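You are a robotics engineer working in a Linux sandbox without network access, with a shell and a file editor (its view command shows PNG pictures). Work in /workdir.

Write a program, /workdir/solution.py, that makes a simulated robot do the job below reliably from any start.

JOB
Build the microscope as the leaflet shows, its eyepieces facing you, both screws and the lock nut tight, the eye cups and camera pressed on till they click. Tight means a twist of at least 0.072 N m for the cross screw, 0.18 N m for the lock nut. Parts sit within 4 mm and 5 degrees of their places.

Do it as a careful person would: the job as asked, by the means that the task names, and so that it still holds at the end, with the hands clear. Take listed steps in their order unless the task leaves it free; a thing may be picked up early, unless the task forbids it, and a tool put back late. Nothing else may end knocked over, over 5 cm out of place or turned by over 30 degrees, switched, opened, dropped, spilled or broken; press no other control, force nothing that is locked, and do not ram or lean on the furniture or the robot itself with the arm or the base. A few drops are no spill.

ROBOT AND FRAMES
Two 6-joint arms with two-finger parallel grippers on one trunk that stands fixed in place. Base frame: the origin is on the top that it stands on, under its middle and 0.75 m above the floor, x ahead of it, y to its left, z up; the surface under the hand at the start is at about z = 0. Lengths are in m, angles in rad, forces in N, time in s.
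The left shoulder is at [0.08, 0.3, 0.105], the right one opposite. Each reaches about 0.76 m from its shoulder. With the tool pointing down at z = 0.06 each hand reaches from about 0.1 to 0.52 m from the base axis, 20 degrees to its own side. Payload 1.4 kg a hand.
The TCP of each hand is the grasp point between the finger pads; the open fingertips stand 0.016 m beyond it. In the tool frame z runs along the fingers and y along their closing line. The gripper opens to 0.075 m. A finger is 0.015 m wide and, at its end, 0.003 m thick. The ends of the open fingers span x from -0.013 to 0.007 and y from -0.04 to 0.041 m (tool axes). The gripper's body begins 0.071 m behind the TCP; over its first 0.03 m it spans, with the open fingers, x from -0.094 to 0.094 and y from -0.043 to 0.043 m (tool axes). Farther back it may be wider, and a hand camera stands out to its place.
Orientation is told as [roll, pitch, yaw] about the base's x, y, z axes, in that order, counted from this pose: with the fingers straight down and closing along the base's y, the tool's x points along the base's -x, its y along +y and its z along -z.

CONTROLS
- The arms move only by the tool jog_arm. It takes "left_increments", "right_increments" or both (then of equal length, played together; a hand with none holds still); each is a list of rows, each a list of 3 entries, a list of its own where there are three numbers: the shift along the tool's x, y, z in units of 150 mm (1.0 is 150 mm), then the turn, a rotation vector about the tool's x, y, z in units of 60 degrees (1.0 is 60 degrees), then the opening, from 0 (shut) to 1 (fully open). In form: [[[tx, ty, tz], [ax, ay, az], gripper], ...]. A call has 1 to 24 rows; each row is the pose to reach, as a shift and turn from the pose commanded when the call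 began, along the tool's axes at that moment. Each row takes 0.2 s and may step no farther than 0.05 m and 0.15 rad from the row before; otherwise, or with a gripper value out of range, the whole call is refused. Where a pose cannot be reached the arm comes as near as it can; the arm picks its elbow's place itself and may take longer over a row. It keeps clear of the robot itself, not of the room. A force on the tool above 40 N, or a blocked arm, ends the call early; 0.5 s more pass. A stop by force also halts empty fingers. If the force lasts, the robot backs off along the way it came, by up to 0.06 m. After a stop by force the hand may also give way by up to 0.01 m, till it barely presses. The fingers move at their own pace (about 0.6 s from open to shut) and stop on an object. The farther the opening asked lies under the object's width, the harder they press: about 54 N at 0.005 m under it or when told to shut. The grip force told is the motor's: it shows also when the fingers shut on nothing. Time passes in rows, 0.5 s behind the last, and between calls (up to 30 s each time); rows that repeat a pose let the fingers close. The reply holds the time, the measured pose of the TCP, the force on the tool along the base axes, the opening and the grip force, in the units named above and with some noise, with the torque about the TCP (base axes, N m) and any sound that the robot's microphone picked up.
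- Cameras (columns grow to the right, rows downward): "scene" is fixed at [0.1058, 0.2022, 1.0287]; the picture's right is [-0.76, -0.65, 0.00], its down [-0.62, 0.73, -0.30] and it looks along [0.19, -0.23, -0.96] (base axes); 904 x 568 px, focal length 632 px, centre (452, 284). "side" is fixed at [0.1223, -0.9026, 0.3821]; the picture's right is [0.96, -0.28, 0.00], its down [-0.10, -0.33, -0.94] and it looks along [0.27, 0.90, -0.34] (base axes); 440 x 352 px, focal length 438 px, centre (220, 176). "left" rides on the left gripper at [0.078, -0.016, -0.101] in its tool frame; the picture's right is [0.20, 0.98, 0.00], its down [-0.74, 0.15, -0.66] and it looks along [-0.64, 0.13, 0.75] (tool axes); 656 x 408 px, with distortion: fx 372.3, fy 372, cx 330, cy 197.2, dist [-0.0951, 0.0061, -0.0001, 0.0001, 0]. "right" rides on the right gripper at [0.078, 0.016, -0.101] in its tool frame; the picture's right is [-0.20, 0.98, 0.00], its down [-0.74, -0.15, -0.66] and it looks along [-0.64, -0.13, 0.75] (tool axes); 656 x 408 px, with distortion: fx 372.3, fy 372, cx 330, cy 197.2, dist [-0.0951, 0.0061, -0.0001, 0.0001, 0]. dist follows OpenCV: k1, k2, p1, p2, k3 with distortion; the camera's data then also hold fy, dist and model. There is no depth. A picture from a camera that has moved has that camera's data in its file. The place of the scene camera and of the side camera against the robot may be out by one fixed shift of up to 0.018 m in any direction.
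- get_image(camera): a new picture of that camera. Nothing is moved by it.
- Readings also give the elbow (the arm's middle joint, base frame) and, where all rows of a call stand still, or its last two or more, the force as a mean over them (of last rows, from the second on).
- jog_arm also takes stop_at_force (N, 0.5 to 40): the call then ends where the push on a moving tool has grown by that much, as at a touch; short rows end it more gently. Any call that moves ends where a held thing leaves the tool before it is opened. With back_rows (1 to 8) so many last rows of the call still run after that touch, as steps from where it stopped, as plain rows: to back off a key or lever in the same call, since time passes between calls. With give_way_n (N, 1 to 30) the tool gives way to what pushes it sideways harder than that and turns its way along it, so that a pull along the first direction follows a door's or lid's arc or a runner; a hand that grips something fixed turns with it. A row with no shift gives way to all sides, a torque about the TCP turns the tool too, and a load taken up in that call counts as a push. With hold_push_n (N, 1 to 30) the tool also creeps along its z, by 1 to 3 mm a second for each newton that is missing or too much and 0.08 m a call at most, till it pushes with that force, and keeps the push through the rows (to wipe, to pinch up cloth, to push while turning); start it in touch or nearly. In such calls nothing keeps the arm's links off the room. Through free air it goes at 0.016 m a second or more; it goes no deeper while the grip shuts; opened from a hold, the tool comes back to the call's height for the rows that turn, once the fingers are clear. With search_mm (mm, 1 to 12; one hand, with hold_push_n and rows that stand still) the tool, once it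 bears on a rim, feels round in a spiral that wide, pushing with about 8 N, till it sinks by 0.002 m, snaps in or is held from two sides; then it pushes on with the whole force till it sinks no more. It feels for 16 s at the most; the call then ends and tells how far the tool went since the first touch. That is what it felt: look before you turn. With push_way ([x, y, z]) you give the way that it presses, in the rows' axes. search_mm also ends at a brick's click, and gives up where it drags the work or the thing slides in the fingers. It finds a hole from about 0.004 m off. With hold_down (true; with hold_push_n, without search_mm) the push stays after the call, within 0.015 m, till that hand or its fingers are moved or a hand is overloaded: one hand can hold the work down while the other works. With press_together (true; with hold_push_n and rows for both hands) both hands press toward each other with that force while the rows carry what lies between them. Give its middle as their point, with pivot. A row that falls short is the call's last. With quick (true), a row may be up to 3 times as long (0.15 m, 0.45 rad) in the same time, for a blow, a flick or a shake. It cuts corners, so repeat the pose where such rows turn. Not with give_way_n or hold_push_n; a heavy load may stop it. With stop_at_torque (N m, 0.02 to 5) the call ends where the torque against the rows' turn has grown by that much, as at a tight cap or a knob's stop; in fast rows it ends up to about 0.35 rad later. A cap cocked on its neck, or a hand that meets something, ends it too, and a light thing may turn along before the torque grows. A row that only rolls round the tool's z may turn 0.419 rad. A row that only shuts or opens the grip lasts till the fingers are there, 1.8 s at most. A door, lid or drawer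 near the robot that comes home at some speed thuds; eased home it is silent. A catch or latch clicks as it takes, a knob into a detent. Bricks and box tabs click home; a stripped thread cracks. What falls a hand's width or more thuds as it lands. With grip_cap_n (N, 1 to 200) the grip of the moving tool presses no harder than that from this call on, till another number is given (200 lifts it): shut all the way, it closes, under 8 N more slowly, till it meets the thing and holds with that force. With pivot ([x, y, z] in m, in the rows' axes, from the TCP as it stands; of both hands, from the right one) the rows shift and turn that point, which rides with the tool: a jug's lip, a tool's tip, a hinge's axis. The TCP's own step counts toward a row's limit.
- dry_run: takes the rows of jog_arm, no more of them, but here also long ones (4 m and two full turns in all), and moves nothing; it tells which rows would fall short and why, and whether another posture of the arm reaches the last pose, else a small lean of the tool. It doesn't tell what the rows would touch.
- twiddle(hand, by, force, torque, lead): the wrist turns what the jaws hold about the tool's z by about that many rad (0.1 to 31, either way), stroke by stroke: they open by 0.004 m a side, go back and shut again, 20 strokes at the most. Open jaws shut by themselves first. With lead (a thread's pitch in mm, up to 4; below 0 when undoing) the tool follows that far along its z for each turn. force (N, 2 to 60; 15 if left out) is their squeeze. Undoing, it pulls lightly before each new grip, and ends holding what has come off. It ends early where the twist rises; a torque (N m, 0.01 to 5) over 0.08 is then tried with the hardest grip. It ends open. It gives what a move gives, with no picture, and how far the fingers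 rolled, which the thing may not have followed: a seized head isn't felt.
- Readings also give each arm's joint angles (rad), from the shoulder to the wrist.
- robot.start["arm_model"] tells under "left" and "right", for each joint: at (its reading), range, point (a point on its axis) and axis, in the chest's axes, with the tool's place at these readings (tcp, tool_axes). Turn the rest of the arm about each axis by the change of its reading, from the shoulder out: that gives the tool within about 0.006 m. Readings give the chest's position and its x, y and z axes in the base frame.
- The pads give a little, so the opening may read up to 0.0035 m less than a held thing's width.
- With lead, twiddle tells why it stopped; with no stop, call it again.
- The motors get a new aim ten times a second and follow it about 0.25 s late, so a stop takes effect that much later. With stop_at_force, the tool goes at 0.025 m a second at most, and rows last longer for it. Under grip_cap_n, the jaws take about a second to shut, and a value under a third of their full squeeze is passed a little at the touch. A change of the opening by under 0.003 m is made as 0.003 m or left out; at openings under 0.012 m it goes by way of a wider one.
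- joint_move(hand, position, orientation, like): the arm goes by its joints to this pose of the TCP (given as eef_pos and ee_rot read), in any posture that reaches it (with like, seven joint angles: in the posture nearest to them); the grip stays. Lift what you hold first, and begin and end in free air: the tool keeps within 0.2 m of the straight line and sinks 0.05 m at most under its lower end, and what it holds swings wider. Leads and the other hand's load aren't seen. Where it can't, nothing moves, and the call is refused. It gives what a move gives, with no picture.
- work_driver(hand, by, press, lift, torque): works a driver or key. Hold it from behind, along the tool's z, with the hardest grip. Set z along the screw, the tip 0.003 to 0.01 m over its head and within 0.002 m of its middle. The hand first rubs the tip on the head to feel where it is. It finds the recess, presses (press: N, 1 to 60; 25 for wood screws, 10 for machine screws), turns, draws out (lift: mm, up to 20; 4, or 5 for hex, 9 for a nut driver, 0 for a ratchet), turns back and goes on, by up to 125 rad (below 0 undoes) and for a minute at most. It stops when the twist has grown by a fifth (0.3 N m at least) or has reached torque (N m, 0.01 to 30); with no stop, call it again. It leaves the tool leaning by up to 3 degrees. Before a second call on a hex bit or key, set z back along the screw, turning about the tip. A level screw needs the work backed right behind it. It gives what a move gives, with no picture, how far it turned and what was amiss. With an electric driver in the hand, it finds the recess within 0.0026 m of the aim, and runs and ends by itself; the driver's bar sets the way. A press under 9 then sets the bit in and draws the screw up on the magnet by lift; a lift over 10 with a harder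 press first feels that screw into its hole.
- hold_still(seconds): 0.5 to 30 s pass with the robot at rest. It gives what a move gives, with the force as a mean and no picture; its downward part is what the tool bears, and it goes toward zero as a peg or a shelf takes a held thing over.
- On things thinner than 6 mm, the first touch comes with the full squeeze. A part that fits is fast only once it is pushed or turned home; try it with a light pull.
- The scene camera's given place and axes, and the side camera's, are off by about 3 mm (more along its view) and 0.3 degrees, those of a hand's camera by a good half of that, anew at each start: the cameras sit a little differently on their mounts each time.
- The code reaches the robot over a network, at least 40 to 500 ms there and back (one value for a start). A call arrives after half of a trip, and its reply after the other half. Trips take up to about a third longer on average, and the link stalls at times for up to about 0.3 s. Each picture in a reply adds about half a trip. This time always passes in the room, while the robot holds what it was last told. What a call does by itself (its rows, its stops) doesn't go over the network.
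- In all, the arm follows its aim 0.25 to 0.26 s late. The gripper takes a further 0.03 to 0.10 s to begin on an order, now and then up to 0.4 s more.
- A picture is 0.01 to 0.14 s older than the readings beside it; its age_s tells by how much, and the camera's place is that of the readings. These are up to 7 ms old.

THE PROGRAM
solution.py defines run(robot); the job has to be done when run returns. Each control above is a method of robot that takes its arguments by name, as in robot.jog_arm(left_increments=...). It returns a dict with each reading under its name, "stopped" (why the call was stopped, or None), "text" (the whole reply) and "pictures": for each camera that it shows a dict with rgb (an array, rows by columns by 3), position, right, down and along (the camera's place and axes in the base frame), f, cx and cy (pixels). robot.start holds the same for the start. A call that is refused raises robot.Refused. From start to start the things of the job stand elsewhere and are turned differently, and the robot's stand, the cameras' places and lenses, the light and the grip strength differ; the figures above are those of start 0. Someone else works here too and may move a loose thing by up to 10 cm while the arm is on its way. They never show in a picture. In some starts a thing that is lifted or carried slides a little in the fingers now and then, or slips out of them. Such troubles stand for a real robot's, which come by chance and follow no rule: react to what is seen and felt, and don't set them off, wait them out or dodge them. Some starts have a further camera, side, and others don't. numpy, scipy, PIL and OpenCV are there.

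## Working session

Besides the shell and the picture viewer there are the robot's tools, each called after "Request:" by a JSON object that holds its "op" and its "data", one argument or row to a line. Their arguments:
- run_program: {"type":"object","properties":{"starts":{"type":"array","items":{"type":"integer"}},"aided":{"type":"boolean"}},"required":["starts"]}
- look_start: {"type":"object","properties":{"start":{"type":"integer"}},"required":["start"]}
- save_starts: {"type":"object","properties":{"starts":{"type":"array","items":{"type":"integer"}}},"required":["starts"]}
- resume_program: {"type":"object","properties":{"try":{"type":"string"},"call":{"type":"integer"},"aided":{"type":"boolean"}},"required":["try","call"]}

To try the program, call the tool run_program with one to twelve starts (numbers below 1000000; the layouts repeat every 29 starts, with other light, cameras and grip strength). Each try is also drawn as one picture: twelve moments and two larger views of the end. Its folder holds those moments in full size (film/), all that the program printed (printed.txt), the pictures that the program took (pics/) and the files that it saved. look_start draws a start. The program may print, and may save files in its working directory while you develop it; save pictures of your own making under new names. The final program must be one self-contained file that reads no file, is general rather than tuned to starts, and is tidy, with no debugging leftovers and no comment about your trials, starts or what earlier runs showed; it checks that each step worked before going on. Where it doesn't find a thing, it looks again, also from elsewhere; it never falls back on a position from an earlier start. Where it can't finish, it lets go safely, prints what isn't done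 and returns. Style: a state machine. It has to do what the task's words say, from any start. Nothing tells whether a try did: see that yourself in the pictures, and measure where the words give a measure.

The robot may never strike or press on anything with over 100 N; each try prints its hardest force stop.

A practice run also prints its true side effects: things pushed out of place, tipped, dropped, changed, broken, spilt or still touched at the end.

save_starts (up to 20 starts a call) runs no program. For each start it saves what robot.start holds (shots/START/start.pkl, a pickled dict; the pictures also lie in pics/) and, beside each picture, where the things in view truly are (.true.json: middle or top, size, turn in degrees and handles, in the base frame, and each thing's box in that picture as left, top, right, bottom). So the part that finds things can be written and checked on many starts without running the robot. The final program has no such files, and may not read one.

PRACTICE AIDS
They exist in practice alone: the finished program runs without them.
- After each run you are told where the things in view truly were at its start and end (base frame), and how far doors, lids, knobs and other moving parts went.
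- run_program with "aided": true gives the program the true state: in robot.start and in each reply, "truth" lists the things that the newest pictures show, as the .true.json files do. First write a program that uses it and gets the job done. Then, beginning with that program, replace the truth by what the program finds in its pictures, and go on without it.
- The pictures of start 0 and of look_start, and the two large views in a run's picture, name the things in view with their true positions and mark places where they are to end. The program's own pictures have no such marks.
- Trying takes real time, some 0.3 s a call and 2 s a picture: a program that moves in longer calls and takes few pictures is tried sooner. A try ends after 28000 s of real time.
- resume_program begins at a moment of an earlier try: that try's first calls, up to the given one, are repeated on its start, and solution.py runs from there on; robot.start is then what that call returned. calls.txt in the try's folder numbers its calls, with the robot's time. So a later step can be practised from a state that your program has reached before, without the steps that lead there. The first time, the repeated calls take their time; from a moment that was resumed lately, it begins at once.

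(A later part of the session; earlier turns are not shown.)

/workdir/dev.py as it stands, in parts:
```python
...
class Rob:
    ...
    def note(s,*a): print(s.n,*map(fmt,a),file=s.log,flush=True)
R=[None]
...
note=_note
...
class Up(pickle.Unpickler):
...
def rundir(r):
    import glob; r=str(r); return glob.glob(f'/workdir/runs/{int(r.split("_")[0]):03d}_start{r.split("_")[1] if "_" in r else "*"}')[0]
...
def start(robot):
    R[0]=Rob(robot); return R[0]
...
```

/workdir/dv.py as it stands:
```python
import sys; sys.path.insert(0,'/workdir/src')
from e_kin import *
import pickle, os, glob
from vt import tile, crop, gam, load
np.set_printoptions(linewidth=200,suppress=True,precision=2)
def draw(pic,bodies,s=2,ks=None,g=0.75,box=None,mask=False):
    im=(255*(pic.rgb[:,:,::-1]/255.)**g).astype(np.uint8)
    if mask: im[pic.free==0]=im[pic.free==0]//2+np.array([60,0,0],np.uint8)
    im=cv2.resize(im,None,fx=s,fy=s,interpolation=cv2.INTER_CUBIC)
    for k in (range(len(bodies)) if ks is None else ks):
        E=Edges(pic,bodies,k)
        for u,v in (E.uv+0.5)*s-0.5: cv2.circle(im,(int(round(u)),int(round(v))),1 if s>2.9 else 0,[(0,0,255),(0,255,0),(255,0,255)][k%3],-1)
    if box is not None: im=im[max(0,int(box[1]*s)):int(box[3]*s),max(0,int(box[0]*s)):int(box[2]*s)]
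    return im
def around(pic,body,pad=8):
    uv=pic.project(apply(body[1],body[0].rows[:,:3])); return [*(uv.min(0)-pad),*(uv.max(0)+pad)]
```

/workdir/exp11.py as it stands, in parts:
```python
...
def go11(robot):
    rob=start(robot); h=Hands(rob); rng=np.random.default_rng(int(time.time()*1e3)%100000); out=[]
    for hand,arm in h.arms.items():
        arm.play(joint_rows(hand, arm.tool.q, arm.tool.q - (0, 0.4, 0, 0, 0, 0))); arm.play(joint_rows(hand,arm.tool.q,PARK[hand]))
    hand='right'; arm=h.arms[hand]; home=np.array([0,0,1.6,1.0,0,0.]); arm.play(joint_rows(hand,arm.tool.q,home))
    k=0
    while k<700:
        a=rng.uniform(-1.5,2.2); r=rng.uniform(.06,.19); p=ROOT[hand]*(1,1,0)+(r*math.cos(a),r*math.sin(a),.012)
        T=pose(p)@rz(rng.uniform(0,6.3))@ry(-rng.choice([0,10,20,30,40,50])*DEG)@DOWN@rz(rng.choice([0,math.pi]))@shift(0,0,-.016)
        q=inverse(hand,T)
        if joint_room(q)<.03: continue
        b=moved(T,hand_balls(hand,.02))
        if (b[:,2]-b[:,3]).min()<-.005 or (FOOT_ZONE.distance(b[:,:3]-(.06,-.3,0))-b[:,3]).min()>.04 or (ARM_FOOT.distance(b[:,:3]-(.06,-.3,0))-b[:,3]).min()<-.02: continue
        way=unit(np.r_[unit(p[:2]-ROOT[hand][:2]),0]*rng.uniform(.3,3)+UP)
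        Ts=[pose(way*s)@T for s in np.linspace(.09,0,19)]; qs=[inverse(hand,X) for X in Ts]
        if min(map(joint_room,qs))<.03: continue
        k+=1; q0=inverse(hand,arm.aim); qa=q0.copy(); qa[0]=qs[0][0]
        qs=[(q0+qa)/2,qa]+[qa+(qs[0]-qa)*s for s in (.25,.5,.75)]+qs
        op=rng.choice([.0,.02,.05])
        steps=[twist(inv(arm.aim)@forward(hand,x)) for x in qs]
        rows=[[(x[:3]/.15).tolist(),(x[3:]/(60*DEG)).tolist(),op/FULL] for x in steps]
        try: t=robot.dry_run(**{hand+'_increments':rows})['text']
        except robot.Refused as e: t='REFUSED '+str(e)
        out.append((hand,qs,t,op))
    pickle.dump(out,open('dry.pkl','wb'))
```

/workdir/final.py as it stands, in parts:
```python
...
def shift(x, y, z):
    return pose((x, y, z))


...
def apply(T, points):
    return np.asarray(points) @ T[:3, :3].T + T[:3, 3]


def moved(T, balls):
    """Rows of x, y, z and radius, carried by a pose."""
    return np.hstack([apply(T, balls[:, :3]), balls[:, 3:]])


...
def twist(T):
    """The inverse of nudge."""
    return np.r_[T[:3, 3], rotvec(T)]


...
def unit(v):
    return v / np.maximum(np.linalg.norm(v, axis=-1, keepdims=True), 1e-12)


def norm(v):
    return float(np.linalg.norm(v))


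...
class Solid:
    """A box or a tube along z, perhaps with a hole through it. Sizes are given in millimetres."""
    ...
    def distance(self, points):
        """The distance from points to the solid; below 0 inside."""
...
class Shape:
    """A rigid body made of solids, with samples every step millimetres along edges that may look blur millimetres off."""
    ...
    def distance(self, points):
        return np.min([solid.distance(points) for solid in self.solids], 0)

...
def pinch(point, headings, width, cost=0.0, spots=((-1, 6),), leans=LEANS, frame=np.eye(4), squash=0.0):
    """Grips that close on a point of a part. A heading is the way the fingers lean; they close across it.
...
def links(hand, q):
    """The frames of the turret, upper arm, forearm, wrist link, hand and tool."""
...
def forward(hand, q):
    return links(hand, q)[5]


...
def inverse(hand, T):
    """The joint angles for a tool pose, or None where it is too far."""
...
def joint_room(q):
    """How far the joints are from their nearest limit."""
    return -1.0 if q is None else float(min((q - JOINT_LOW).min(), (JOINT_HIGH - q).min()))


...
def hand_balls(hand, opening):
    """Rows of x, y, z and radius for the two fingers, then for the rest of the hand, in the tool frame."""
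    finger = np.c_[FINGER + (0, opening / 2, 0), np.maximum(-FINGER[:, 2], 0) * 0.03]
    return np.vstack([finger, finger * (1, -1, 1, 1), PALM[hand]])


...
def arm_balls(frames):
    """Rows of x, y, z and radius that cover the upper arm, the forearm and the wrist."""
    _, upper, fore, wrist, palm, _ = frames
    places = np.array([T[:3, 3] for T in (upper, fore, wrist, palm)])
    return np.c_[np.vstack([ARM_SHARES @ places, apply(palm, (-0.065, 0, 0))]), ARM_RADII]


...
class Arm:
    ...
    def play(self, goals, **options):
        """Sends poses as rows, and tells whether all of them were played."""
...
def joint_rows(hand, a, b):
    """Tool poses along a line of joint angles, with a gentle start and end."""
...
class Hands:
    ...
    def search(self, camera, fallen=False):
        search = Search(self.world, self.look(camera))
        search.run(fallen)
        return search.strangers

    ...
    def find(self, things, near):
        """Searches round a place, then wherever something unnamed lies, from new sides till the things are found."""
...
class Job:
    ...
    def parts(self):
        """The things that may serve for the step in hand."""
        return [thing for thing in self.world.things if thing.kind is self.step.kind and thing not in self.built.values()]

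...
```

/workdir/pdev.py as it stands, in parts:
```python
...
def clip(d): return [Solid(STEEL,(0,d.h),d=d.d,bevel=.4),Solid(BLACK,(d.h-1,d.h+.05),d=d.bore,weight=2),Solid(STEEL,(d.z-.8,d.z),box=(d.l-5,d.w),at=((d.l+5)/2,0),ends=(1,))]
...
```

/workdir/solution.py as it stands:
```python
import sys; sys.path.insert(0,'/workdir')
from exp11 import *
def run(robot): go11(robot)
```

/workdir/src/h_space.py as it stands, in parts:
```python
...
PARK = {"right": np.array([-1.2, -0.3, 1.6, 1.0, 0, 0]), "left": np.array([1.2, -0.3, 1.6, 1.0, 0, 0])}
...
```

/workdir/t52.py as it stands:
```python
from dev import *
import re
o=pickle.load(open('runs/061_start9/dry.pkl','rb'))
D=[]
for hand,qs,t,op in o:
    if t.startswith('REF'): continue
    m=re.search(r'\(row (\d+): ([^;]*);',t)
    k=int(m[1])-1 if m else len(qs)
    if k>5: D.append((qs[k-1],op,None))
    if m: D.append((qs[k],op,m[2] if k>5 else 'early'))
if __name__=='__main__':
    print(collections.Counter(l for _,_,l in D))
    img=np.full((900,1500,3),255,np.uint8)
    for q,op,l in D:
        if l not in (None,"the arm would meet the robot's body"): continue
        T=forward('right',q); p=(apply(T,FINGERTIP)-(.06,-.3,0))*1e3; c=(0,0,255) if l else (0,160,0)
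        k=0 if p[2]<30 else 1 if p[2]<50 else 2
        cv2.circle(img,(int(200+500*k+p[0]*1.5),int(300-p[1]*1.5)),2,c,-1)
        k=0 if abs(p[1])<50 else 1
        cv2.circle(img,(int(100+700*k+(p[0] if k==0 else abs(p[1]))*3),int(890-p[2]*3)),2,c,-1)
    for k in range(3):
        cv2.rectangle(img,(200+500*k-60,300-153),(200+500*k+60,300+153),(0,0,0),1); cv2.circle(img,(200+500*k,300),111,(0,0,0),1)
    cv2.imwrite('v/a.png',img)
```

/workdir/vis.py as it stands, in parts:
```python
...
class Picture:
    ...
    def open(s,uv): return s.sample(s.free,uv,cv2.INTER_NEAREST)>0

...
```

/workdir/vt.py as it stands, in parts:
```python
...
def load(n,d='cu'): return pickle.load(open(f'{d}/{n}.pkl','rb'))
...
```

View /workdir/v/a.png

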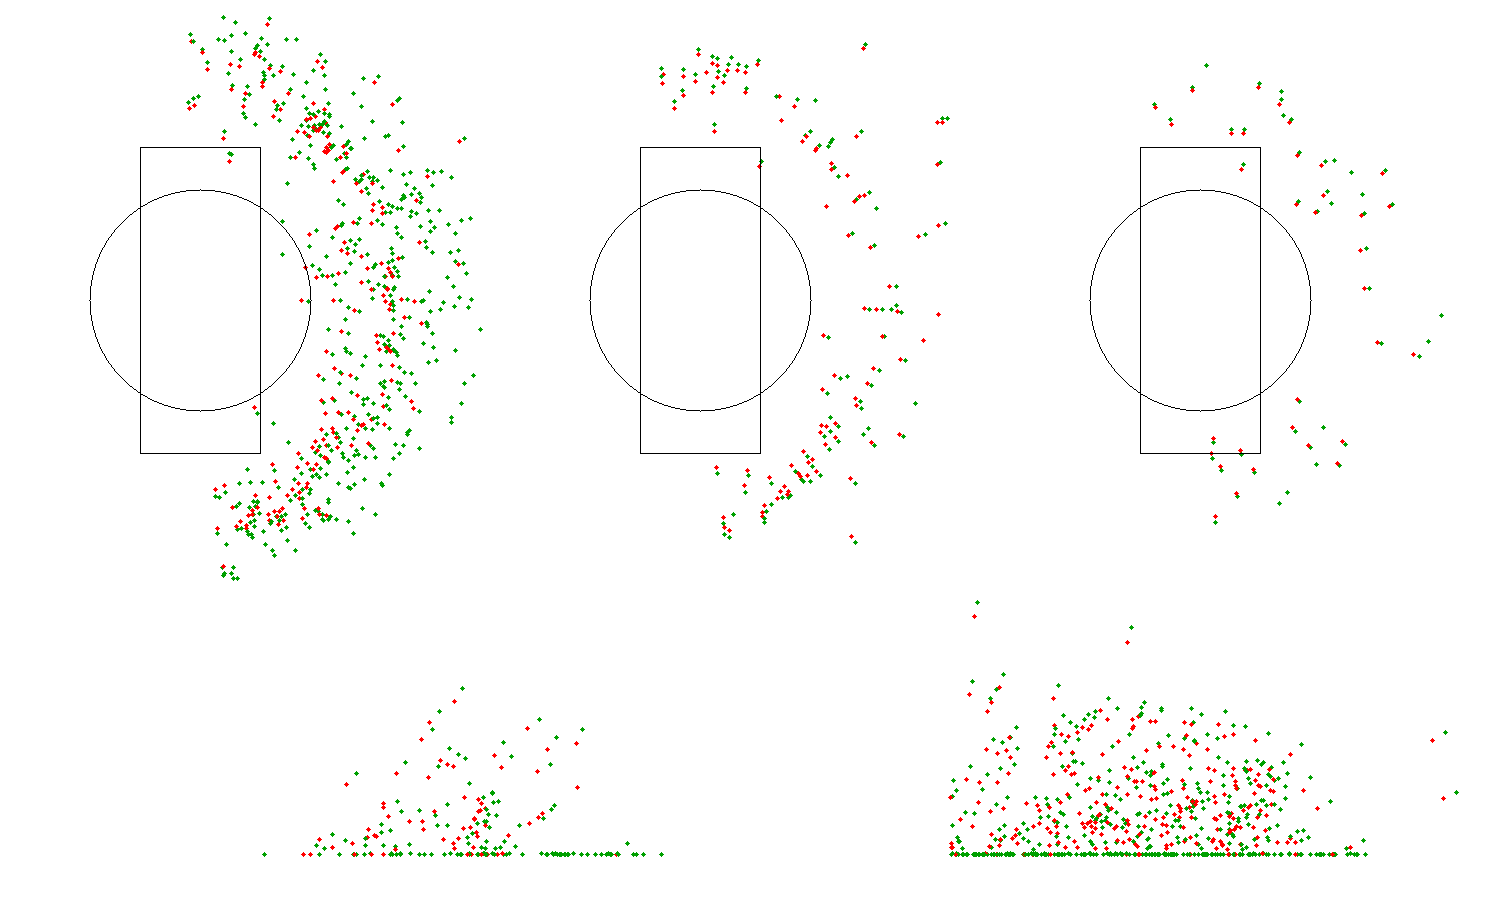

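```bash
cd /workdir; cat > t53.py <<'E'
from t52 import *
from scipy.optimize import least_squares
B=[];Fr=[]
for i,(q,op,l) in enumerate(D):
    if l and 'body' in l: B.append(((q+D[i-1][0])/2,op))
    elif l is None: Fr.append((q,op))
def TT(S): 
    T=np.array([forward('right',q) for q,_ in S]); T[:,:3,3]=(T[:,:3,3]-(.06,-.3,0))*1e3; return T
TB,TF=TT(B),TT(Fr)
def box(P,hx,hy,z):
    d=np.stack([abs(P[...,0])-hx,abs(P[...,1])-hy,P[...,2]-z],-1); return np.linalg.norm(np.maximum(d,0),axis=-1)+np.minimum(d.max(-1),0)
def dist(T,x):
    S=x[3:].reshape(-1,4); P=np.einsum('nij,kj->nki',T[:,:3,:3],S[:,:3])+T[:,None,:3,3]
    return box(P,*x[:3])-S[:,3]
def res(x): return np.r_[dist(TB,x).min(1),np.minimum(dist(TF,x).min(1),0)]
if __name__=='__main__':
  rng=np.random.default_rng(0); x=np.array([40,102,50.])
  for K in range(1,8):
    best=None
    for t in range(12):
        x0=np.r_[x,rng.uniform(-90,80),rng.uniform(-40,40),rng.uniform(-130,0),rng.uniform(20,60)]
        r=least_squares(res,x0,loss='soft_l1',f_scale=2,max_nfev=40)
        if best is None or r.cost<best.cost: best=r
    x=best.x; e=dist(TB,x); print(K,round(best.cost),np.percentile(abs(e.min(1)),[50,80,95]).round(1),x[:3].round(),x[3:].reshape(-1,4).round().tolist(),np.bincount(e.argmin(1)))
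E
python3 t53.py
```

```text
1 5525 [ 5.6 12.4 30. ] [-45.  -0.  40.] [[-24.0, -0.0, -58.0, 180.0]] [317]
2 5525 [ 5.6 12.4 30. ] [-45.  -0.  40.] [[-24.0, -0.0, -58.0, 180.0], [-21.0, -24.0, -118.0, 43.0]] [317]
3 5525 [ 5.6 12.4 30. ] [-45.  -0.  40.] [[-24.0, -0.0, -58.0, 180.0], [-21.0, -24.0, -118.0, 43.0], [48.0, 5.0, -93.0, 37.0]] [317]
4 5525 [ 5.6 12.4 30. ] [-45.  -0.  40.] [[-24.0, -0.0, -58.0, 180.0], [-21.0, -24.0, -118.0, 43.0], [48.0, 5.0, -93.0, 37.0], [24.0, 37.0, -10.0, 50.0]] [317]
5 5525 [ 5.6 12.4 30. ] [-45.  -0.  40.] [[-24.0, -0.0, -58.0, 180.0], [-21.0, -24.0, -118.0, 43.0], [48.0, 5.0, -93.0, 37.0], [24.0, 37.0, -10.0, 50.0], [8.0, 8.0, -5.0, 23.0]] [317]
6 5525 [ 5.6 12.4 30. ] [-45.  -0.  40.] [[-24.0, -0.0, -58.0, 180.0], [-21.0, -24.0, -118.0, 43.0], [48.0, 5.0, -93.0, 37.0], [24.0, 37.0, -10.0, 50.0], [8.0, 8.0, -5.0, 23.0], [-59.0, 37.0, -26.0, 39.0]] [317]
7 5525 [ 5.6 12.4 30. ] [-45.  -0.  40.] [[-24.0, -0.0, -58.0, 180.0], [-21.0, -24.0, -118.0, 43.0], [48.0, 5.0, -93.0, 37.0], [24.0, 37.0, -10.0, 50.0], [8.0, 8.0, -5.0, 23.0], [-59.0, 37.0, -26.0, 39.0], [7.0, -32.0, -79.0, 23.0]] [317]
```

```bash
cd /workdir; cat > t54.py <<'E'
from t53 import *
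import sys
OB=np.array([op for _,op in B])*1e3; OF=np.array([op for _,op in Fr])*1e3
def obst(P,x,mode):
    if mode=='box': return box(P,*x[:3])
    if mode=='cap': return np.sqrt(P[...,0]**2+np.maximum(abs(P[...,1])-x[1],0)**2+(P[...,2]-x[2])**2)-x[0]
    if mode=='vcap': return np.sqrt(P[...,0]**2+P[...,1]**2+np.maximum(P[...,2]-x[2],0)**2)-x[0]
    if mode=='both': return np.minimum(box(P,*x[:3]),np.sqrt(P[...,0]**2+P[...,1]**2+np.maximum(P[...,2]-x[4],0)**2)-x[3])
def dist(T,x,mode):
    S=x[5:].reshape(-1,4); S=np.vstack([S,S*(1,-1,1,1)]); P=np.einsum('nij,kj->nki',T[:,:3,:3],S[:,:3])+T[:,None,:3,3]
    return obst(P,x,mode)-S[:,3]
rng=np.random.default_rng(0)
for mode in sys.argv[1:]:
  x=np.array([40,102,50.,50,100]) if mode!='cap' else np.array([40,60,20.,50,100])
  for K in range(1,6):
    best=None
    for t in range(8):
        x0=np.r_[x,rng.uniform(-90,80),rng.uniform(0,40),rng.uniform(-130,0),rng.uniform(20,50)]
        lo=np.r_[20,20,-10,10,0,[-130,-60,-220,0]*K]; hi=np.r_[120,150,170,120,200,[130,60,30,90]*K]
        r=least_squares(lambda x:np.r_[dist(TB,x,mode).min(1),np.minimum(dist(TF,x,mode).min(1),0)],np.clip(x0,lo+.1,hi-.1),loss='soft_l1',f_scale=2,max_nfev=40,bounds=(lo,hi))
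        if best is None or r.cost<best.cost: best=r
    x=best.x; e=dist(TB,x,mode); print(mode,K,round(best.cost),np.percentile(abs(e.min(1)),[50,80,95]).round(1),x[:5].round(),x[5:].reshape(-1,4).round().astype(int).tolist(),np.bincount(e.argmin(1)%K),[round(np.median(e.min(1)[OB==o]),1) for o in (0,20,50)])
E
python3 t54.py box cap & python3 t54.py vcap both; wait
```

```text
box 1 7250 [ 8.7 16.4 34.5] [ 20.  54.  61. 109. 199.] [[-19, 5, -47, 90]] [317] [np.float64(4.6), np.float64(7.4), np.float64(3.8)]
box 2 6177 [ 7.7 15.8 25.8] [ 20.  55.  59.  12. 199.] [[-24, 5, -43, 90], [127, 22, -36, 7]] [290  27] [np.float64(4.7), np.float64(5.6), np.float64(3.3)]
box 3 5595 [ 6.6 13.6 24.7] [20. 61. 69. 99.  0.] [[-31, 5, -63, 90], [121, 23, -41, 3], [30, 52, -4, 19]] [183  29 105] [np.float64(2.9), np.float64(5.5), np.float64(2.2)]
box 4 5393 [ 6.2 13.3 21.7] [ 20.  60.  75. 110. 115.] [[-31, 22, -70, 77], [120, 23, -50, 5], [28, 51, -10, 20], [79, 0, -5, 0]] [168  27 109  13] [np.float64(2.1), np.float64(4.6), np.float64(3.0)]
box 5 5113 [ 5.7 13.4 21.3] [20. 59. 77. 11. 81.] [[-31, 33, -80, 71], [120, 24, -51, 6], [16, 60, -17, 19], [53, 55, 14, 0], [29, -10, -21, 28]] [145  32  88  47   5] [np.float64(2.3), np.float64(2.9), np.float64(2.5)]
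cap 1 6236 [ 6.9 13.2 30.5] [ 68.  35.  60. 107. 199.] [[-23, 0, -57, 55]] [317] [np.float64(4.2), np.float64(3.8), np.float64(3.2)]
cap 2 5739 [ 6.8 12.9 26.1] [ 66.  36.  58. 107. 199.] [[-24, 0, -53, 55], [65, 3, -123, 21]] [301  16] [np.float64(4.2), np.float64(3.5), np.float64(3.1)]
cap 3 4850 [ 5.1 12.1 23.7] [25. 41. 67. 90.  0.] [[-27, -25, -68, 73], [117, 20, -62, 6], [30, 50, -11, 21]] [177  31 109] [np.float64(1.8), np.float64(3.0), np.float64(2.4)]
cap 4 4445 [ 4.9 11.1 22.2] [20. 43. 73. 36. 67.] [[-27, -27, -71, 75], [115, 20, -69, 11], [35, 60, -15, 16], [84, 25, 7, 0]] [180  30  86  21] [np.float64(0.9), np.float64(2.2), np.float64(2.3)]
cap 5 4428 [ 5.  11.2 22.2] [20. 43. 73. 47. 63.] [[-27, -28, -71, 74], [115, 20, -69, 11], [34, 60, -14, 16], [84, 25, 7, 0], [28, 15, -69, 33]] [179  29  84  21   4] [np.float64(1.0), np.float64(2.4), np.float64(2.2)]
vcap 1 8764 [ 9.1 22.1 36.4] [ 80. 123.  90. 117.  74.] [[-18, 0, -57, 55]] [317] [np.float64(7.9), np.float64(5.7), np.float64(6.8)]
vcap 2 8167 [ 8.6 20.4 31.9] [ 71. 123.  98. 117.  74.] [[-24, 1, -62, 63], [55, 0, -64, 18]] [241  76] [np.float64(5.2), np.float64(2.3), np.float64(6.1)]
vcap 3 8009 [ 8.8 20.9 30.6] [ 67. 109.  94.  15. 200.] [[-37, 8, -85, 64], [56, 0, -59, 20], [-10, 19, -54, 46]] [ 85  73 159] [np.float64(6.2), np.float64(3.0), np.float64(5.6)]
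vcap 4 7553 [ 9.5 20.  29.5] [ 40. 106.  96.  24. 176.] [[-39, 21, -84, 78], [108, 60, -220, 76], [12, 56, -45, 33], [77, 6, -36, 19]] [ 96  16 158  47] [np.float64(6.8), np.float64(2.7), np.float64(6.4)]
vcap 5 7486 [ 8.3 20.1 29.1] [ 39.  21.  91. 108. 187.] [[-40, 20, -82, 80], [105, 60, -218, 78], [8, 56, -49, 35], [93, 0, -54, 17], [51, 19, -35, 29]] [ 86  14 145  19  53] [np.float64(4.3), np.float64(2.7), np.float64(6.0)]
both 1 5004 [ 4.1 10.8 27.2] [20. 93. 57. 59. 98.] [[-22, 0, -53, 72]] [317] [np.float64(2.5), np.float64(1.3), np.float64(2.2)]
both 2 4043 [ 3.3  7.2 30.8] [ 21.  93.  53.  51. 108.] [[-26, 0, -74, 81], [-2, 35, -3, 26]] [187 130] [np.float64(1.7), np.float64(1.1), np.float64(1.4)]
both 3 3069 [ 3.4  6.8 16.1] [ 20.  90.  52.  44. 120.] [[-29, -5, -78, 83], [-1, 37, -3, 26], [83, 0, -59, 17]] [154 122  41] [np.float64(1.0), np.float64(0.7), np.float64(1.7)]
both 4 2781 [ 3.1  6.6 13.3] [ 20.  88.  52.  42. 112.] [[-29, -10, -78, 80], [0, 39, -2, 26], [115, 8, -70, 0], [61, 20, -23, 4]] [150 122  22  23] [np.float64(1.2), np.float64(0.9), np.float64(1.5)]
both 5 2447 [ 2.6  6.3 11.9] [ 20.  87.  50.  40. 107.] [[-44, -10, -83, 81], [-1, 38, -2, 27], [118, 9, -69, 0], [68, 19, -19, 0], [-4, 47, -60, 41]] [ 56 121  21  22  97] [np.float64(1.2), np.float64(0.8), np.float64(1.4)]
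```

```bash
cd /workdir; cat > exp10.py <<'E'
from dev import *
import h_space
def cands(run,n):
    R0=R[0]; R[0]=None
    job=Up(open(f'{rundir(run)}/ck/{n}.pkl','rb')).load(); R[0]=R0; w=job.world; thing=job.parts[0]; out=[]
    PH=[(Shape([Solid(BLACK,(0,4),box=(80,204)),Solid(BLACK,(0,150),d=90)],50),shift(.06,-.3,0)),(STAND,np.eye(4))]
    for nm,G in (('body',pinch((0,0,14),range(0,360,10),12,0,((0,13),),leans=range(0,76,8))),('tongue',pinch((28,0,7.5),ENDS,8,0,((0,13),),leans=range(0,76,8)))):
      for g in G:
        for hand in HANDS:
            X=thing.T@g.T; q=inverse(hand,X)
            if joint_room(q)<.0: continue
            b=moved(X,hand_balls(hand,g.width+6*MM)); gap=min((b[:,2]-b[:,3]).min(),*[(s.distance(apply(inv(T),b[:,:3]))-b[:,3]).min() for s,T in PH])
            if gap>0: out.append((hand,q,g.width+6*MM,(nm,g.lean,round(math.degrees(math.atan2(X[1,2],X[0,2]))),X[2,0]>0),(FOOT_ZONE.distance(b[:,:3]-(.06,-.3,0))-b[:,3]).min(),gap))
    return out
def go10(robot):
    rob=start(robot); h=Hands(rob)
    C=[cands('59_9',256),cands('59_14',177)]
    for hand,arm in h.arms.items():
        arm.play(joint_rows(hand, arm.tool.q, arm.tool.q - (0, 0.4, 0, 0, 0, 0))); arm.play(joint_rows(hand,arm.tool.q,PARK[hand]))
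    for hand in HANDS:
        arm=h.arms[hand]; home=np.array([0,0,1.6,1.0,0,0.]); arm.play(joint_rows(hand,arm.tool.q,home))
        for i,c in enumerate(C):
            for hd,q,op,lean,gz,gf in sorted(c,key=lambda c:-c[4]):
                if hd!=hand: continue
                q0=inverse(hand,arm.aim); X=forward(hand,q); qa=q0.copy(); qa[0]=q[0]
                Ts=[forward(hand,x) for x in [q0+(qa-q0)*s for s in (.3,.6,1)]+[qa+(q-qa)*s for s in np.r_[.3,.5,np.linspace(.65,1,15)]]]
                steps=[twist(inv(arm.aim)@T) for T in Ts]
                rows=[[(x[:3]/.15).tolist(),(x[3:]/(60*DEG)).tolist(),op/FULL] for x in steps]
                try: t=robot.dry_run(**{hand+'_increments':rows})['text']
                except robot.Refused as e: t=str(e)
                rob.note('DRY',i,hand,*lean,round(gz*1e3),round(gf*1e3),str(np.round(q,1).tolist()),t[t.find('(row'):][:200] if '(row' in t else t.replace('\n',' / '))
        arm.play(joint_rows(hand,arm.tool.q,PARK[hand]))
E
printf "import sys; sys.path.insert(0,'/workdir')\nfrom exp10 import *\ndef run(robot): go10(robot)\n" > solution.py; python3 -c "
from exp10 import *
print(len(cands('59_9',256)),len(cands('59_14',177)))"
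```

```text
322 71
```

Request:
{"op": "run_program", "data": {
  "starts": [9],
  "aided": true
}}

```text
start 9: the program ran to its end; ended at 150 s after 401 calls; force stops 0; side effects: none; picture: runs/062_start9/film.png
truly, at the start (base frame, m): microscope base middle [0.314, -0.09, 0.015], turned -92.0 degrees; stage disc middle [0.121, -0.059, 0.004], turned 124.0 degrees; stage clip middle [0.011, -0.2, 0.009], turned -94.0 degrees; stage clip middle [0.354, -0.218, 0.009], turned 117.0 degrees; upright column middle [0.544, 0.269, 0.089], turned 177.0 degrees; long spacer middle [0.475, 0.174, 0.035], turned 71.0 degrees; ring lamp middle [0.349, 0.152, 0.01], turned -166.0 degrees; short spacer middle [0.359, 0.277, 0.01], turned 104.0 degrees; focus arm middle [0.209, 0.214, 0.025], turned -163.0 degrees; zoom barrel middle [0.418, -0.255, 0.051], turned -95.0 degrees; binocular head middle [0.545, -0.384, 0.031], turned 171.0 degrees; eyepiece middle [0.157, -0.368, 0.022], turned 18.0 degrees; eyepiece middle [0.384, -0.322, 0.022], turned -122.0 degrees; camera tube middle [0.154, -0.155, 0.021], turned -28.0 degrees; cross screw middle [0.209, -0.349, 0.004], turned -177.0 degrees; cross screw middle [0.042, -0.104, 0.004], turned -72.0 degrees
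truly, at the end (base frame, m): microscope base middle [0.314, -0.09, 0.015], turned -92.0 degrees; stage disc middle [0.121, -0.059, 0.004], turned 124.0 degrees; stage clip middle [0.011, -0.2, 0.009], turned -94.0 degrees; stage clip middle [0.354, -0.218, 0.009], turned 117.0 degrees; upright column middle [0.544, 0.269, 0.089], turned 177.0 degrees; long spacer middle [0.475, 0.174, 0.035], turned 71.0 degrees; ring lamp middle [0.349, 0.152, 0.01], turned -166.0 degrees; short spacer middle [0.359, 0.277, 0.01], turned 104.0 degrees; focus arm middle [0.209, 0.214, 0.025], turned -163.0 degrees; zoom barrel middle [0.418, -0.255, 0.051], turned -95.0 degrees; binocular head middle [0.545, -0.384, 0.031], turned 171.0 degrees; eyepiece middle [0.157, -0.368, 0.022], turned 18.0 degrees; eyepiece middle [0.384, -0.322, 0.022], turned -122.0 degrees; camera tube middle [0.154, -0.155, 0.021], turned -28.0 degrees; cross screw middle [0.209, -0.349, 0.004], turned -177.0 degrees; cross screw middle [0.042, -0.104, 0.004], turned -72.0 degrees
```

```bash
cd /workdir; grep DRY runs/062_start9/log.txt | grep -v "no clear posture" | cut -c1-200 | head -40; grep DRY runs/062_start9/log.txt | grep "no clear posture" | awk '{print $3,$4}' | sort | uniq -c;  grep "DRY 0" runs/062_start9/log.txt | grep "row \(19\|20\|18\)" | cut -c1-220 | head
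```

```text
5 DRY 0 right body 24 -54 True 2 9 [2.1, 0.1, 2.3, 1.2, -0.1, -0.1] (row 3: the arm would meet the robot's body; short by 0.138 m and 0.401 rad; another posture of the arm reaches the last pose)
5 DRY 0 right body 40 -44 True 0 6 [2.2, 0.4, 2.1, 1.3, -0.1, -0.2] (row 3: the arm would meet the robot's body; short by 0.174 m and 0.506 rad; another posture of the arm reaches the last pose)
5 DRY 0 right body 32 -44 True 0 8 [2.2, 0.3, 2.2, 1.2, -0.1, -0.2] (row 3: the arm would meet the robot's body; short by 0.17 m and 0.506 rad; another posture of the arm reaches the last pose)
5 DRY 0 right body 24 -44 True 0 9 [2.2, 0.1, 2.3, 1.2, -0.1, -0.2] (row 3: the arm would meet the robot's body; short by 0.166 m and 0.489 rad; another posture of the arm reaches the last pose)
5 DRY 0 right body 40 -34 True 0 6 [2.3, 0.4, 2.2, 1.3, -0.2, -0.2] (row 3: the arm would meet the robot's body; short by 0.206 m and 0.611 rad; another posture of the arm reaches the last pose)
5 DRY 0 right body 32 -34 True 0 8 [2.3, 0.2, 2.2, 1.2, -0.2, -0.3] (row 3: the arm would meet the robot's body; short by 0.2 m and 0.593 rad; another posture of the arm reaches the last pose)
5 DRY 0 right body 24 -34 True 0 9 [2.2, 0.1, 2.3, 1.1, -0.1, -0.3] (row 3: the arm would meet the robot's body; short by 0.191 m and 0.559 rad; another posture of the arm reaches the last pose)
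5 DRY 0 right body 16 -24 True -1 9 [2.3, -0.1, 2.4, 1.1, -0.1, -0.4] (row 3: the arm would meet the robot's body; short by 0.204 m and 0.593 rad; another posture of the arm reaches the last pose)
5 DRY 0 right body 8 -14 True -4 8 [2.3, -0.3, 2.5, 1.0, -0.1, -0.6] (row 3: the arm would meet the robot's body; short by 0.204 m and 0.593 rad; another posture of the arm reaches the last pose)
5 DRY 0 right body 8 -24 True -5 9 [2.2, -0.2, 2.5, 1.0, -0.1, -0.5] (row 3: the arm would meet the robot's body; short by 0.185 m and 0.541 rad; another posture of the arm reaches the last pose)
5 DRY 0 right body 8 -84 True -5 10 [1.9, -0.2, 2.4, 1.0, 0.0, 0.2] (row 3: the arm would meet the robot's body; short by 0.069 m and 0.192 rad; another posture of the arm reaches the last pose)
5 DRY 0 right body 0 107 False -5 7 [2.2, -0.4, 2.5, 1.0, -0.0, -0.7] (row 3: the arm would meet the robot's body; short by 0.174 m and 0.506 rad; another posture of the arm reaches the last pose)
5 DRY 0 right body 0 107 False -5 7 [2.2, -0.4, 2.5, 1.0, -0.0, -0.7] (row 3: the arm would meet the robot's body; short by 0.174 m and 0.506 rad; another posture of the arm reaches the last pose)
5 DRY 0 right body 0 107 False -15 8 [2.1, -0.4, 2.5, 1.0, -0.0, -0.6] (row 3: the arm would meet the robot's body; short by 0.162 m and 0.489 rad; another posture of the arm reaches the last pose)
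5 DRY 0 right body 0 107 False -15 8 [2.1, -0.4, 2.5, 1.0, -0.0, -0.6] (row 3: the arm would meet the robot's body; short by 0.162 m and 0.489 rad; another posture of the arm reaches the last pose)
5 DRY 1 right tongue 32 152 True 21 2 [-0.5, 0.3, 2.2, 1.2, -0.0, -0.0] every row is in reach
5 DRY 1 right tongue 24 152 True 5 2 [-0.5, 0.1, 2.3, 1.1, -0.0, -0.0] every row is in reach
5 DRY 1 right body 40 152 True 3 6 [-0.5, 0.3, 2.3, 1.3, -0.0, -0.0] every row is in reach
5 DRY 1 right body 40 142 True 3 6 [-0.6, 0.3, 2.3, 1.3, 0.0, 0.0] every row is in reach
5 DRY 1 right body 40 162 True 1 6 [-0.4, 0.3, 2.3, 1.3, -0.1, -0.1] every row is in reach
5 DRY 1 right body 40 132 True 1 6 [-0.7, 0.3, 2.3, 1.2, 0.1, 0.1] every row is in reach
5 DRY 1 right body 32 132 True 0 8 [-0.7, 0.1, 2.4, 1.2, 0.1, 0.1] every row is in reach
5 DRY 1 right body 40 172 True -1 6 [-0.3, 0.3, 2.3, 1.2, -0.1, -0.1] every row is in reach
5 DRY 1 right body 40 -178 True -2 6 [-0.2, 0.3, 2.3, 1.2, -0.1, -0.2] every row is in reach
7 DRY 0 left body 32 -74 False 0 8 [-1.7, 0.5, 1.6, 0.5, 0.2, -0.4] (row 3: the arm would meet the robot's body; short by 0.022 m and 0.07 rad; another posture of the arm reaches the last pose)
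7 DRY 0 left body 40 -64 False 0 7 [-1.8, 0.5, 1.7, 0.4, 0.4, -0.5] (row 3: the arm would meet the robot's body; short by 0.042 m and 0.122 rad; another posture of the arm reaches the last pose)
7 DRY 0 left body 8 -34 True -1 9 [-1.8, 0.8, 1.2, 1.1, 0.1, 1.9] (row 3: the arm would meet the robot's body; short by 0.053 m and 0.157 rad; another posture of the arm reaches the last pose)
7 DRY 0 left body 0 107 False -1 9 [-1.7, 0.8, 1.0, 1.3, -0.0, 2.0] (row 3: the arm would meet the robot's body; short by 0.035 m and 0.105 rad; another posture of the arm reaches the last pose)
7 DRY 0 left body 0 107 False -1 9 [-1.7, 0.8, 1.0, 1.3, -0.0, 2.0] (row 3: the arm would meet the robot's body; short by 0.035 m and 0.105 rad; another posture of the arm reaches the last pose)
7 DRY 0 left body 40 -44 False -1 7 [-1.8, 0.6, 1.5, 0.6, 0.6, -0.9] (row 3: the arm would meet the robot's body; short by 0.057 m and 0.175 rad; another posture of the arm reaches the last pose)
7 DRY 0 left body 40 -54 False -2 7 [-1.8, 0.5, 1.6, 0.5, 0.5, -0.7] (row 3: the arm would meet the robot's body; short by 0.05 m and 0.14 rad; another posture of the arm reaches the last pose)
7 DRY 0 left body 8 -24 True -2 9 [-1.8, 0.8, 1.1, 1.2, 0.1, 1.8] (row 3: the arm would meet the robot's body; short by 0.054 m and 0.157 rad; another posture of the arm reaches the last pose)
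7 DRY 0 left body 0 107 False -2 8 [-1.8, 0.9, 1.0, 1.3, -0.0, 1.8] (row 3: the arm would meet the robot's body; short by 0.037 m and 0.105 rad; another posture of the arm reaches the last pose)
7 DRY 0 left body 0 107 False -2 8 [-1.8, 0.9, 1.0, 1.3, -0.0, 1.8] (row 3: the arm would meet the robot's body; short by 0.037 m and 0.105 rad; another posture of the arm reaches the last pose)
7 DRY 0 left body 32 -64 False -3 8 [-1.7, 0.6, 1.5, 0.6, 0.3, -0.5] (row 3: the arm would meet the robot's body; short by 0.03 m and 0.087 rad; another posture of the arm reaches the last pose)
7 DRY 0 left body 8 146 False -3 8 [-1.7, 0.9, 0.9, 1.4, -0.1, 2.0] (row 3: the arm would meet the robot's body; short by 0.016 m and 0.052 rad; another posture of the arm reaches the last pose)
7 DRY 0 left body 8 156 False -5 7 [-1.7, 0.9, 0.8, 1.4, -0.1, 1.9] (row 3: the arm would meet the robot's body; short by 0.016 m and 0.052 rad; another posture of the arm reaches the last pose)
7 DRY 0 left body 32 -44 False -5 8 [-1.8, 0.7, 1.4, 0.8, 0.5, -0.9] (row 3: the arm would meet the robot's body; short by 0.042 m and 0.122 rad; another posture of the arm reaches the last pose)
7 DRY 0 left body 32 -54 False -5 8 [-1.8, 0.6, 1.5, 0.7, 0.4, -0.7] (row 3: the arm would meet the robot's body; short by 0.037 m and 0.105 rad; another posture of the arm reaches the last pose)
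7 DRY 0 left body 32 -34 False -7 8 [-1.8, 0.7, 1.2, 0.9, 0.5, -1.1] (row 3: the arm would meet the robot's body; short by 0.045 m and 0.122 rad; another posture of the arm reaches the last pose)
    134 0 left
    152 0 right
     62 1 right
```

```bash
cd /workdir; python3 - <<'E'
import pickle
st=pickle.load(open('shots/9/start.pkl','rb'))
m=st['arm_model']['right']; print([j['range'] for j in m['joints']] if 'joints' in m else m)
E
cat > t55.py <<'E'
from t53 import *
n=len(PALM['right']); H=hand_balls('right',.075)*1e3
H=np.vstack([H[:-n][::2],H[-n:]])
def pts(T): return np.einsum('nij,kj->nki',T[:,:3,:3],H[:,:3])+T[:,None,:3,3]
PB,PF=pts(TB),pts(TF)
def cyl(P,r,z):
    d=np.stack([np.hypot(P[...,0],P[...,1])-r,P[...,2]-z],-1); return np.linalg.norm(np.maximum(d,0),axis=-1)+np.minimum(d.max(-1),0)
def dist(P,x): return np.minimum(box(P,*x[:3]),cyl(P,*x[3:5]))-H[:,3]-x[5]
best=None
for x0 in ([40,102,60,60,130,5],[35,95,50,50,150,15],[45,102,70,70,110,0]):
    r=least_squares(lambda x:np.r_[dist(PB,x).min(1),np.minimum(dist(PF,x).min(1),0)],x0,loss='soft_l1',f_scale=2,max_nfev=30)
    e=dist(PB,r.x); print(round(r.cost),r.x.round(),np.percentile(e.min(1),[5,20,50,80,95]).round(1))
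k=e.argmin(1); m=e.min(1)
for j in np.unique(k):
    if (k==j).sum()>3: print(H[j].round(),(k==j).sum(),np.percentile(m[k==j],[10,50,90]).round())
E
python3 t55.py
```

```text
{'at': [0.00419, 0.43511, 0.0, 1.26938, 1.43658, 1.56783, 0.00628], 'range': [[-2.58309, 3.01942], [-1.53589, 2.05949], [0.0, 0.0], [0.03491, 3.05433], [-1.53589, 1.53589], [0.03491, 3.10669], [-2.05949, 2.05949]], 'point': [[0.06, -0.3, -0.0409], [0.08, -0.2999, 0.0], [0.08, -0.2999, 0.0], [0.1913, -0.2994, 0.2394], [0.4421, -0.2984, 0.2662], [0.4816, -0.2983, 0.1922], [0.4421, -0.2983, 0.1569]], 'axis': [[0.0, 0.0, 1.0], [-0.0041, 1.0, 0.0], [0.0, 0.0, 0.0], [-0.0041, 1.0, 0.0], [-0.0041, 1.0, 0.0], [-1.0, -0.0041, -0.0004], [0.0003, 0.003, -1.0]], 'slides': [False, False, False, False, False, False, False], 'tcp': [0.3982, -0.2978, 0.0259], 'tool_axes': [[-1.0, 0.0023, -0.0003], [0.0023, 1.0, 0.003], [0.0003, 0.003, -1.0]]}
2230 [ 78. 148. 105. 110. 161. -47.] [-5.9 -1.9  1.   4.4  9.5]
2216 [ 75. 148. 104. 108. 160. -45.] [-5.9 -1.9  1.   4.1 10.1]
2216 [113. 186. 143. 147. 198. -84.] [-6.  -1.9  1.   4.1 10.1]
[ 7. 38. 16.  0.] 16 [-3.  6. 13.]
[ 7. 42. 12.  0.] 5 [-2.  0.  2.]
[  7.  50. -14.   0.] 12 [-3.  0.  7.]
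[-32.  50. -14.   0.] 5 [-2. -0.  7.]
[  7.  56. -32.   1.] 6 [-5.  0.  5.]
[ -2.  62. -50.   2.] 6 [-0.  2.  4.]
[  7.  62. -59.   2.] 21 [-3.  2.  4.]
[-11.  62. -59.   2.] 5 [1. 4. 4.]
[-30.  62. -59.   2.] 4 [3. 4. 5.]
[-85.  62. -59.   2.] 5 [-1.  1.  5.]
[  7. -38.  16.   0.] 9 [-5.  6. 28.]
[ -6. -38.  16.   0.] 4 [-3. -2. -1.]
[  7. -42.  12.   0.] 10 [-1.  1.  4.]
[  7. -48.  -6.   0.] 12 [1. 2. 4.]
[-15. -48.  -6.   0.] 4 [-3.  1.  4.]
[-27. -48.  -6.   0.] 4 [-3. -1.  2.]
[  7. -50. -14.   0.] 11 [-4. -2.  4.]
[-12. -50. -14.   0.] 4 [-2.  1.  3.]
[  7. -56. -32.   1.] 11 [-3.  0.  7.]
[-20. -62. -50.   2.] 4 [-2.  1.  4.]
[-39. -62. -50.   2.] 4 [-2.  0.  4.]
[  7. -62. -59.   2.] 27 [-0.  1.  5.]
[-11. -62. -59.   2.] 4 [2. 5. 5.]
[  78.   16. -101.   17.] 25 [-8. -0. 22.]
[  85.   16. -109.   17.] 14 [-8. -2.  1.]
```

```bash
cd /workdir; grep -n "OUT_OF_BOUNDS\|FOOT_ZONE\|ARM_FOOT\|ROBOT\b\|TRUNK\|STAND\b" src/*.py | cut -c1-170; cat > t56.py <<'E'
# trunk fit
from dev import *
import re
o=pickle.load(open('runs/058_start1/dry.pkl','rb')); D=[]
for hand,qs,t in o:
    if t.startswith('REF'): continue
    m=re.search(r'\(row (\d+): ([^;]*);',t); k=int(m[1])-1 if m else len(qs)
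    if k>4: D.append((hand,qs[k-1],None))
    if m and k>4: D.append((hand,qs[k],m[2]))
img=np.full((700,1400,3),255,np.uint8)
Z=Shape([Solid(BLACK,(0,58),box=(66,202)),Solid(BLACK,(0,114),d=126)],50)
for hand,q,l in D:
    if l and 'body' not in l: continue
    F=links(hand,q); b=np.vstack([moved(F[5],hand_balls(hand,.075)),arm_balls(F)[2:]])
    if min((Z.distance(b[:-12,:3]-ROOT[h]*(1,1,0))-b[:-12,3]).min() for h in HANDS)<.012: continue
    dT=TRUNK.distance(b[:,:3])-b[:,3]; dS=STAND.distance(b[:,:3])-b[:,3]
    d=np.hypot(b[:,0]+.03,b[:,1])-b[:,3]; j=d.argmin(); p=b[j,:3].copy(); p[:2]-=unit(p[:2]+(.03,0))*b[j,3]; p*=1e3
    c=(0,0,255) if l else (0,160,0); r=4 if j>=len(b)-12 else 2
    cv2.circle(img,(int(250+p[0]*2),int(350-p[1]*2)),r,c,-1); cv2.circle(img,(int(800+d[j]*3e3),int(690-p[2]*1.5)),r,c,-1)
    if l: print(hand,round(dT.min()*1e3),round(dS.min()*1e3),p.round(),j>=len(b)-12,end=' | ')
cv2.circle(img,(50,350),240,(0,0,0)); cv2.circle(img,(250,350),120,(0,0,0)); cv2.circle(img,(250,350),50,(0,0,0))
cv2.imwrite('v/a.png',img)
E
python3 t56.py | cut -c1-1500
```

```text
src/c_parts.py:124:STAND = Shape([Solid(BLACK, (0, 40), d=120), Solid(BLACK, (0, 900), d=50)], 50)
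src/c_parts.py:125:TRUNK = Shape([Solid(BLACK, (100, 1100), d=240, at=(-100, 0))], 50)
src/c_parts.py:126:ARM_FOOT = Shape([Solid(BLACK, (0, 22), box=(80, 204)), Solid(BLACK, (0, 150), d=110)], 50)
src/c_parts.py:127:FOOT_ZONE = Shape([Solid(BLACK, (0, 58), box=(96, 204)), Solid(BLACK, (0, 126), d=148), Solid(BLACK, (0, 160), d=110)], 50)
src/g_world.py:76:ROBOT = [(STAND, np.eye(4))] + [(ARM_FOOT, shift(x, y, 0)) for x, y, _ in ROOT.values()]
src/g_world.py:195:        bodies = [(t.shape, t.T) for t in [thing] + [t for t in view.amount if t is not thing and t.known]] + ROBOT
src/h_find.py:21:        self.bodies = [(shape, self.back @ T) for shape, T in ROBOT]
src/h_space.py:6:OUT_OF_BOUNDS = [(TRUNK, np.eye(4)), (STAND, np.eye(4))] + [(FOOT_ZONE, shift(x, y, 0)) for x, y, _ in ROOT.values()]
src/h_space.py:18:        self.bodies = [(shape, inv(T)) for shape, T in [*bodies, *OUT_OF_BOUNDS]]
src/i_plan.py:164:        for shape, T in self.others + OUT_OF_BOUNDS:
src/n_base.py:44:                   *(shape.distance(apply(inv(T), balls[:, :3])).min() - 0.011 for shape, T in self.planner.others + ROBOT))
right 164 177 [ 159. -148.  122.] False | right -7 -11 [ 13.   0. 134.] False | right 150 218 [  25. -242.  365.] True | right 54 60 [ 65. -55. 155.] False | right 155 223 [  31. -251.  326.] True | right -28 -32 [ -8.  -4. 168.] True | right -65 -41 [-34.   5. 231.] True | right 16 -2 [ 35. -16. 270.] True | right -32 -30 [-12.   6. 164.] False | right 87 166 [ -14. -191.  346.] True | right 119 185 [  19. -210.  361.] True | right 85 161 [  -9. -187.  347.] True | right 90 95 [ 98. -70. 127.] False | right 149 225 [  -3. -252.  357.] True | right -25 -24 [ -4.  -7. 148.] False | right 156 226 [  29. -250.  259.] True | right 52 129 [ -16. -154.  331.] True | right -56 -24 [-29.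  -7. 228.] False | right 114 214 [ -51. -236.  267.] True | right 88 195 [ -73. -208.  308.] True | right 134 223 [ -13. -249.  236.] True | right -54 -57 [-34.   1. 171.] True | right 157 225 [  28. -252.  328.] True | right 157 225 [  26. -253.  328.] True | right -25 -27 [ -5.  -7. 205.] True | right 139 225 [  -6. -251.  325.] True | right -8 -12 [ 11.  -8. 104.] False | right 162 164 [ 125. -169.  113.] False | right -10 -11 [ 10. -13. 260.] True | right -12 -17 [  8.   4. 142.] True | right 98 92 [100. -93. 102.] False | right 125 220 [ -29. -245.  220.] True | right 93 164 [   3. -189.  352.] True | right 95 157 [  19. -181.  353.] True | right 100 153 [  37. -175.  352.] True | right -63 -68 [-43.  -0. 298.] True | right 163 207 [  63. -240.  335.] True | right 116 151 [  75. -160.  338.] Tru
```

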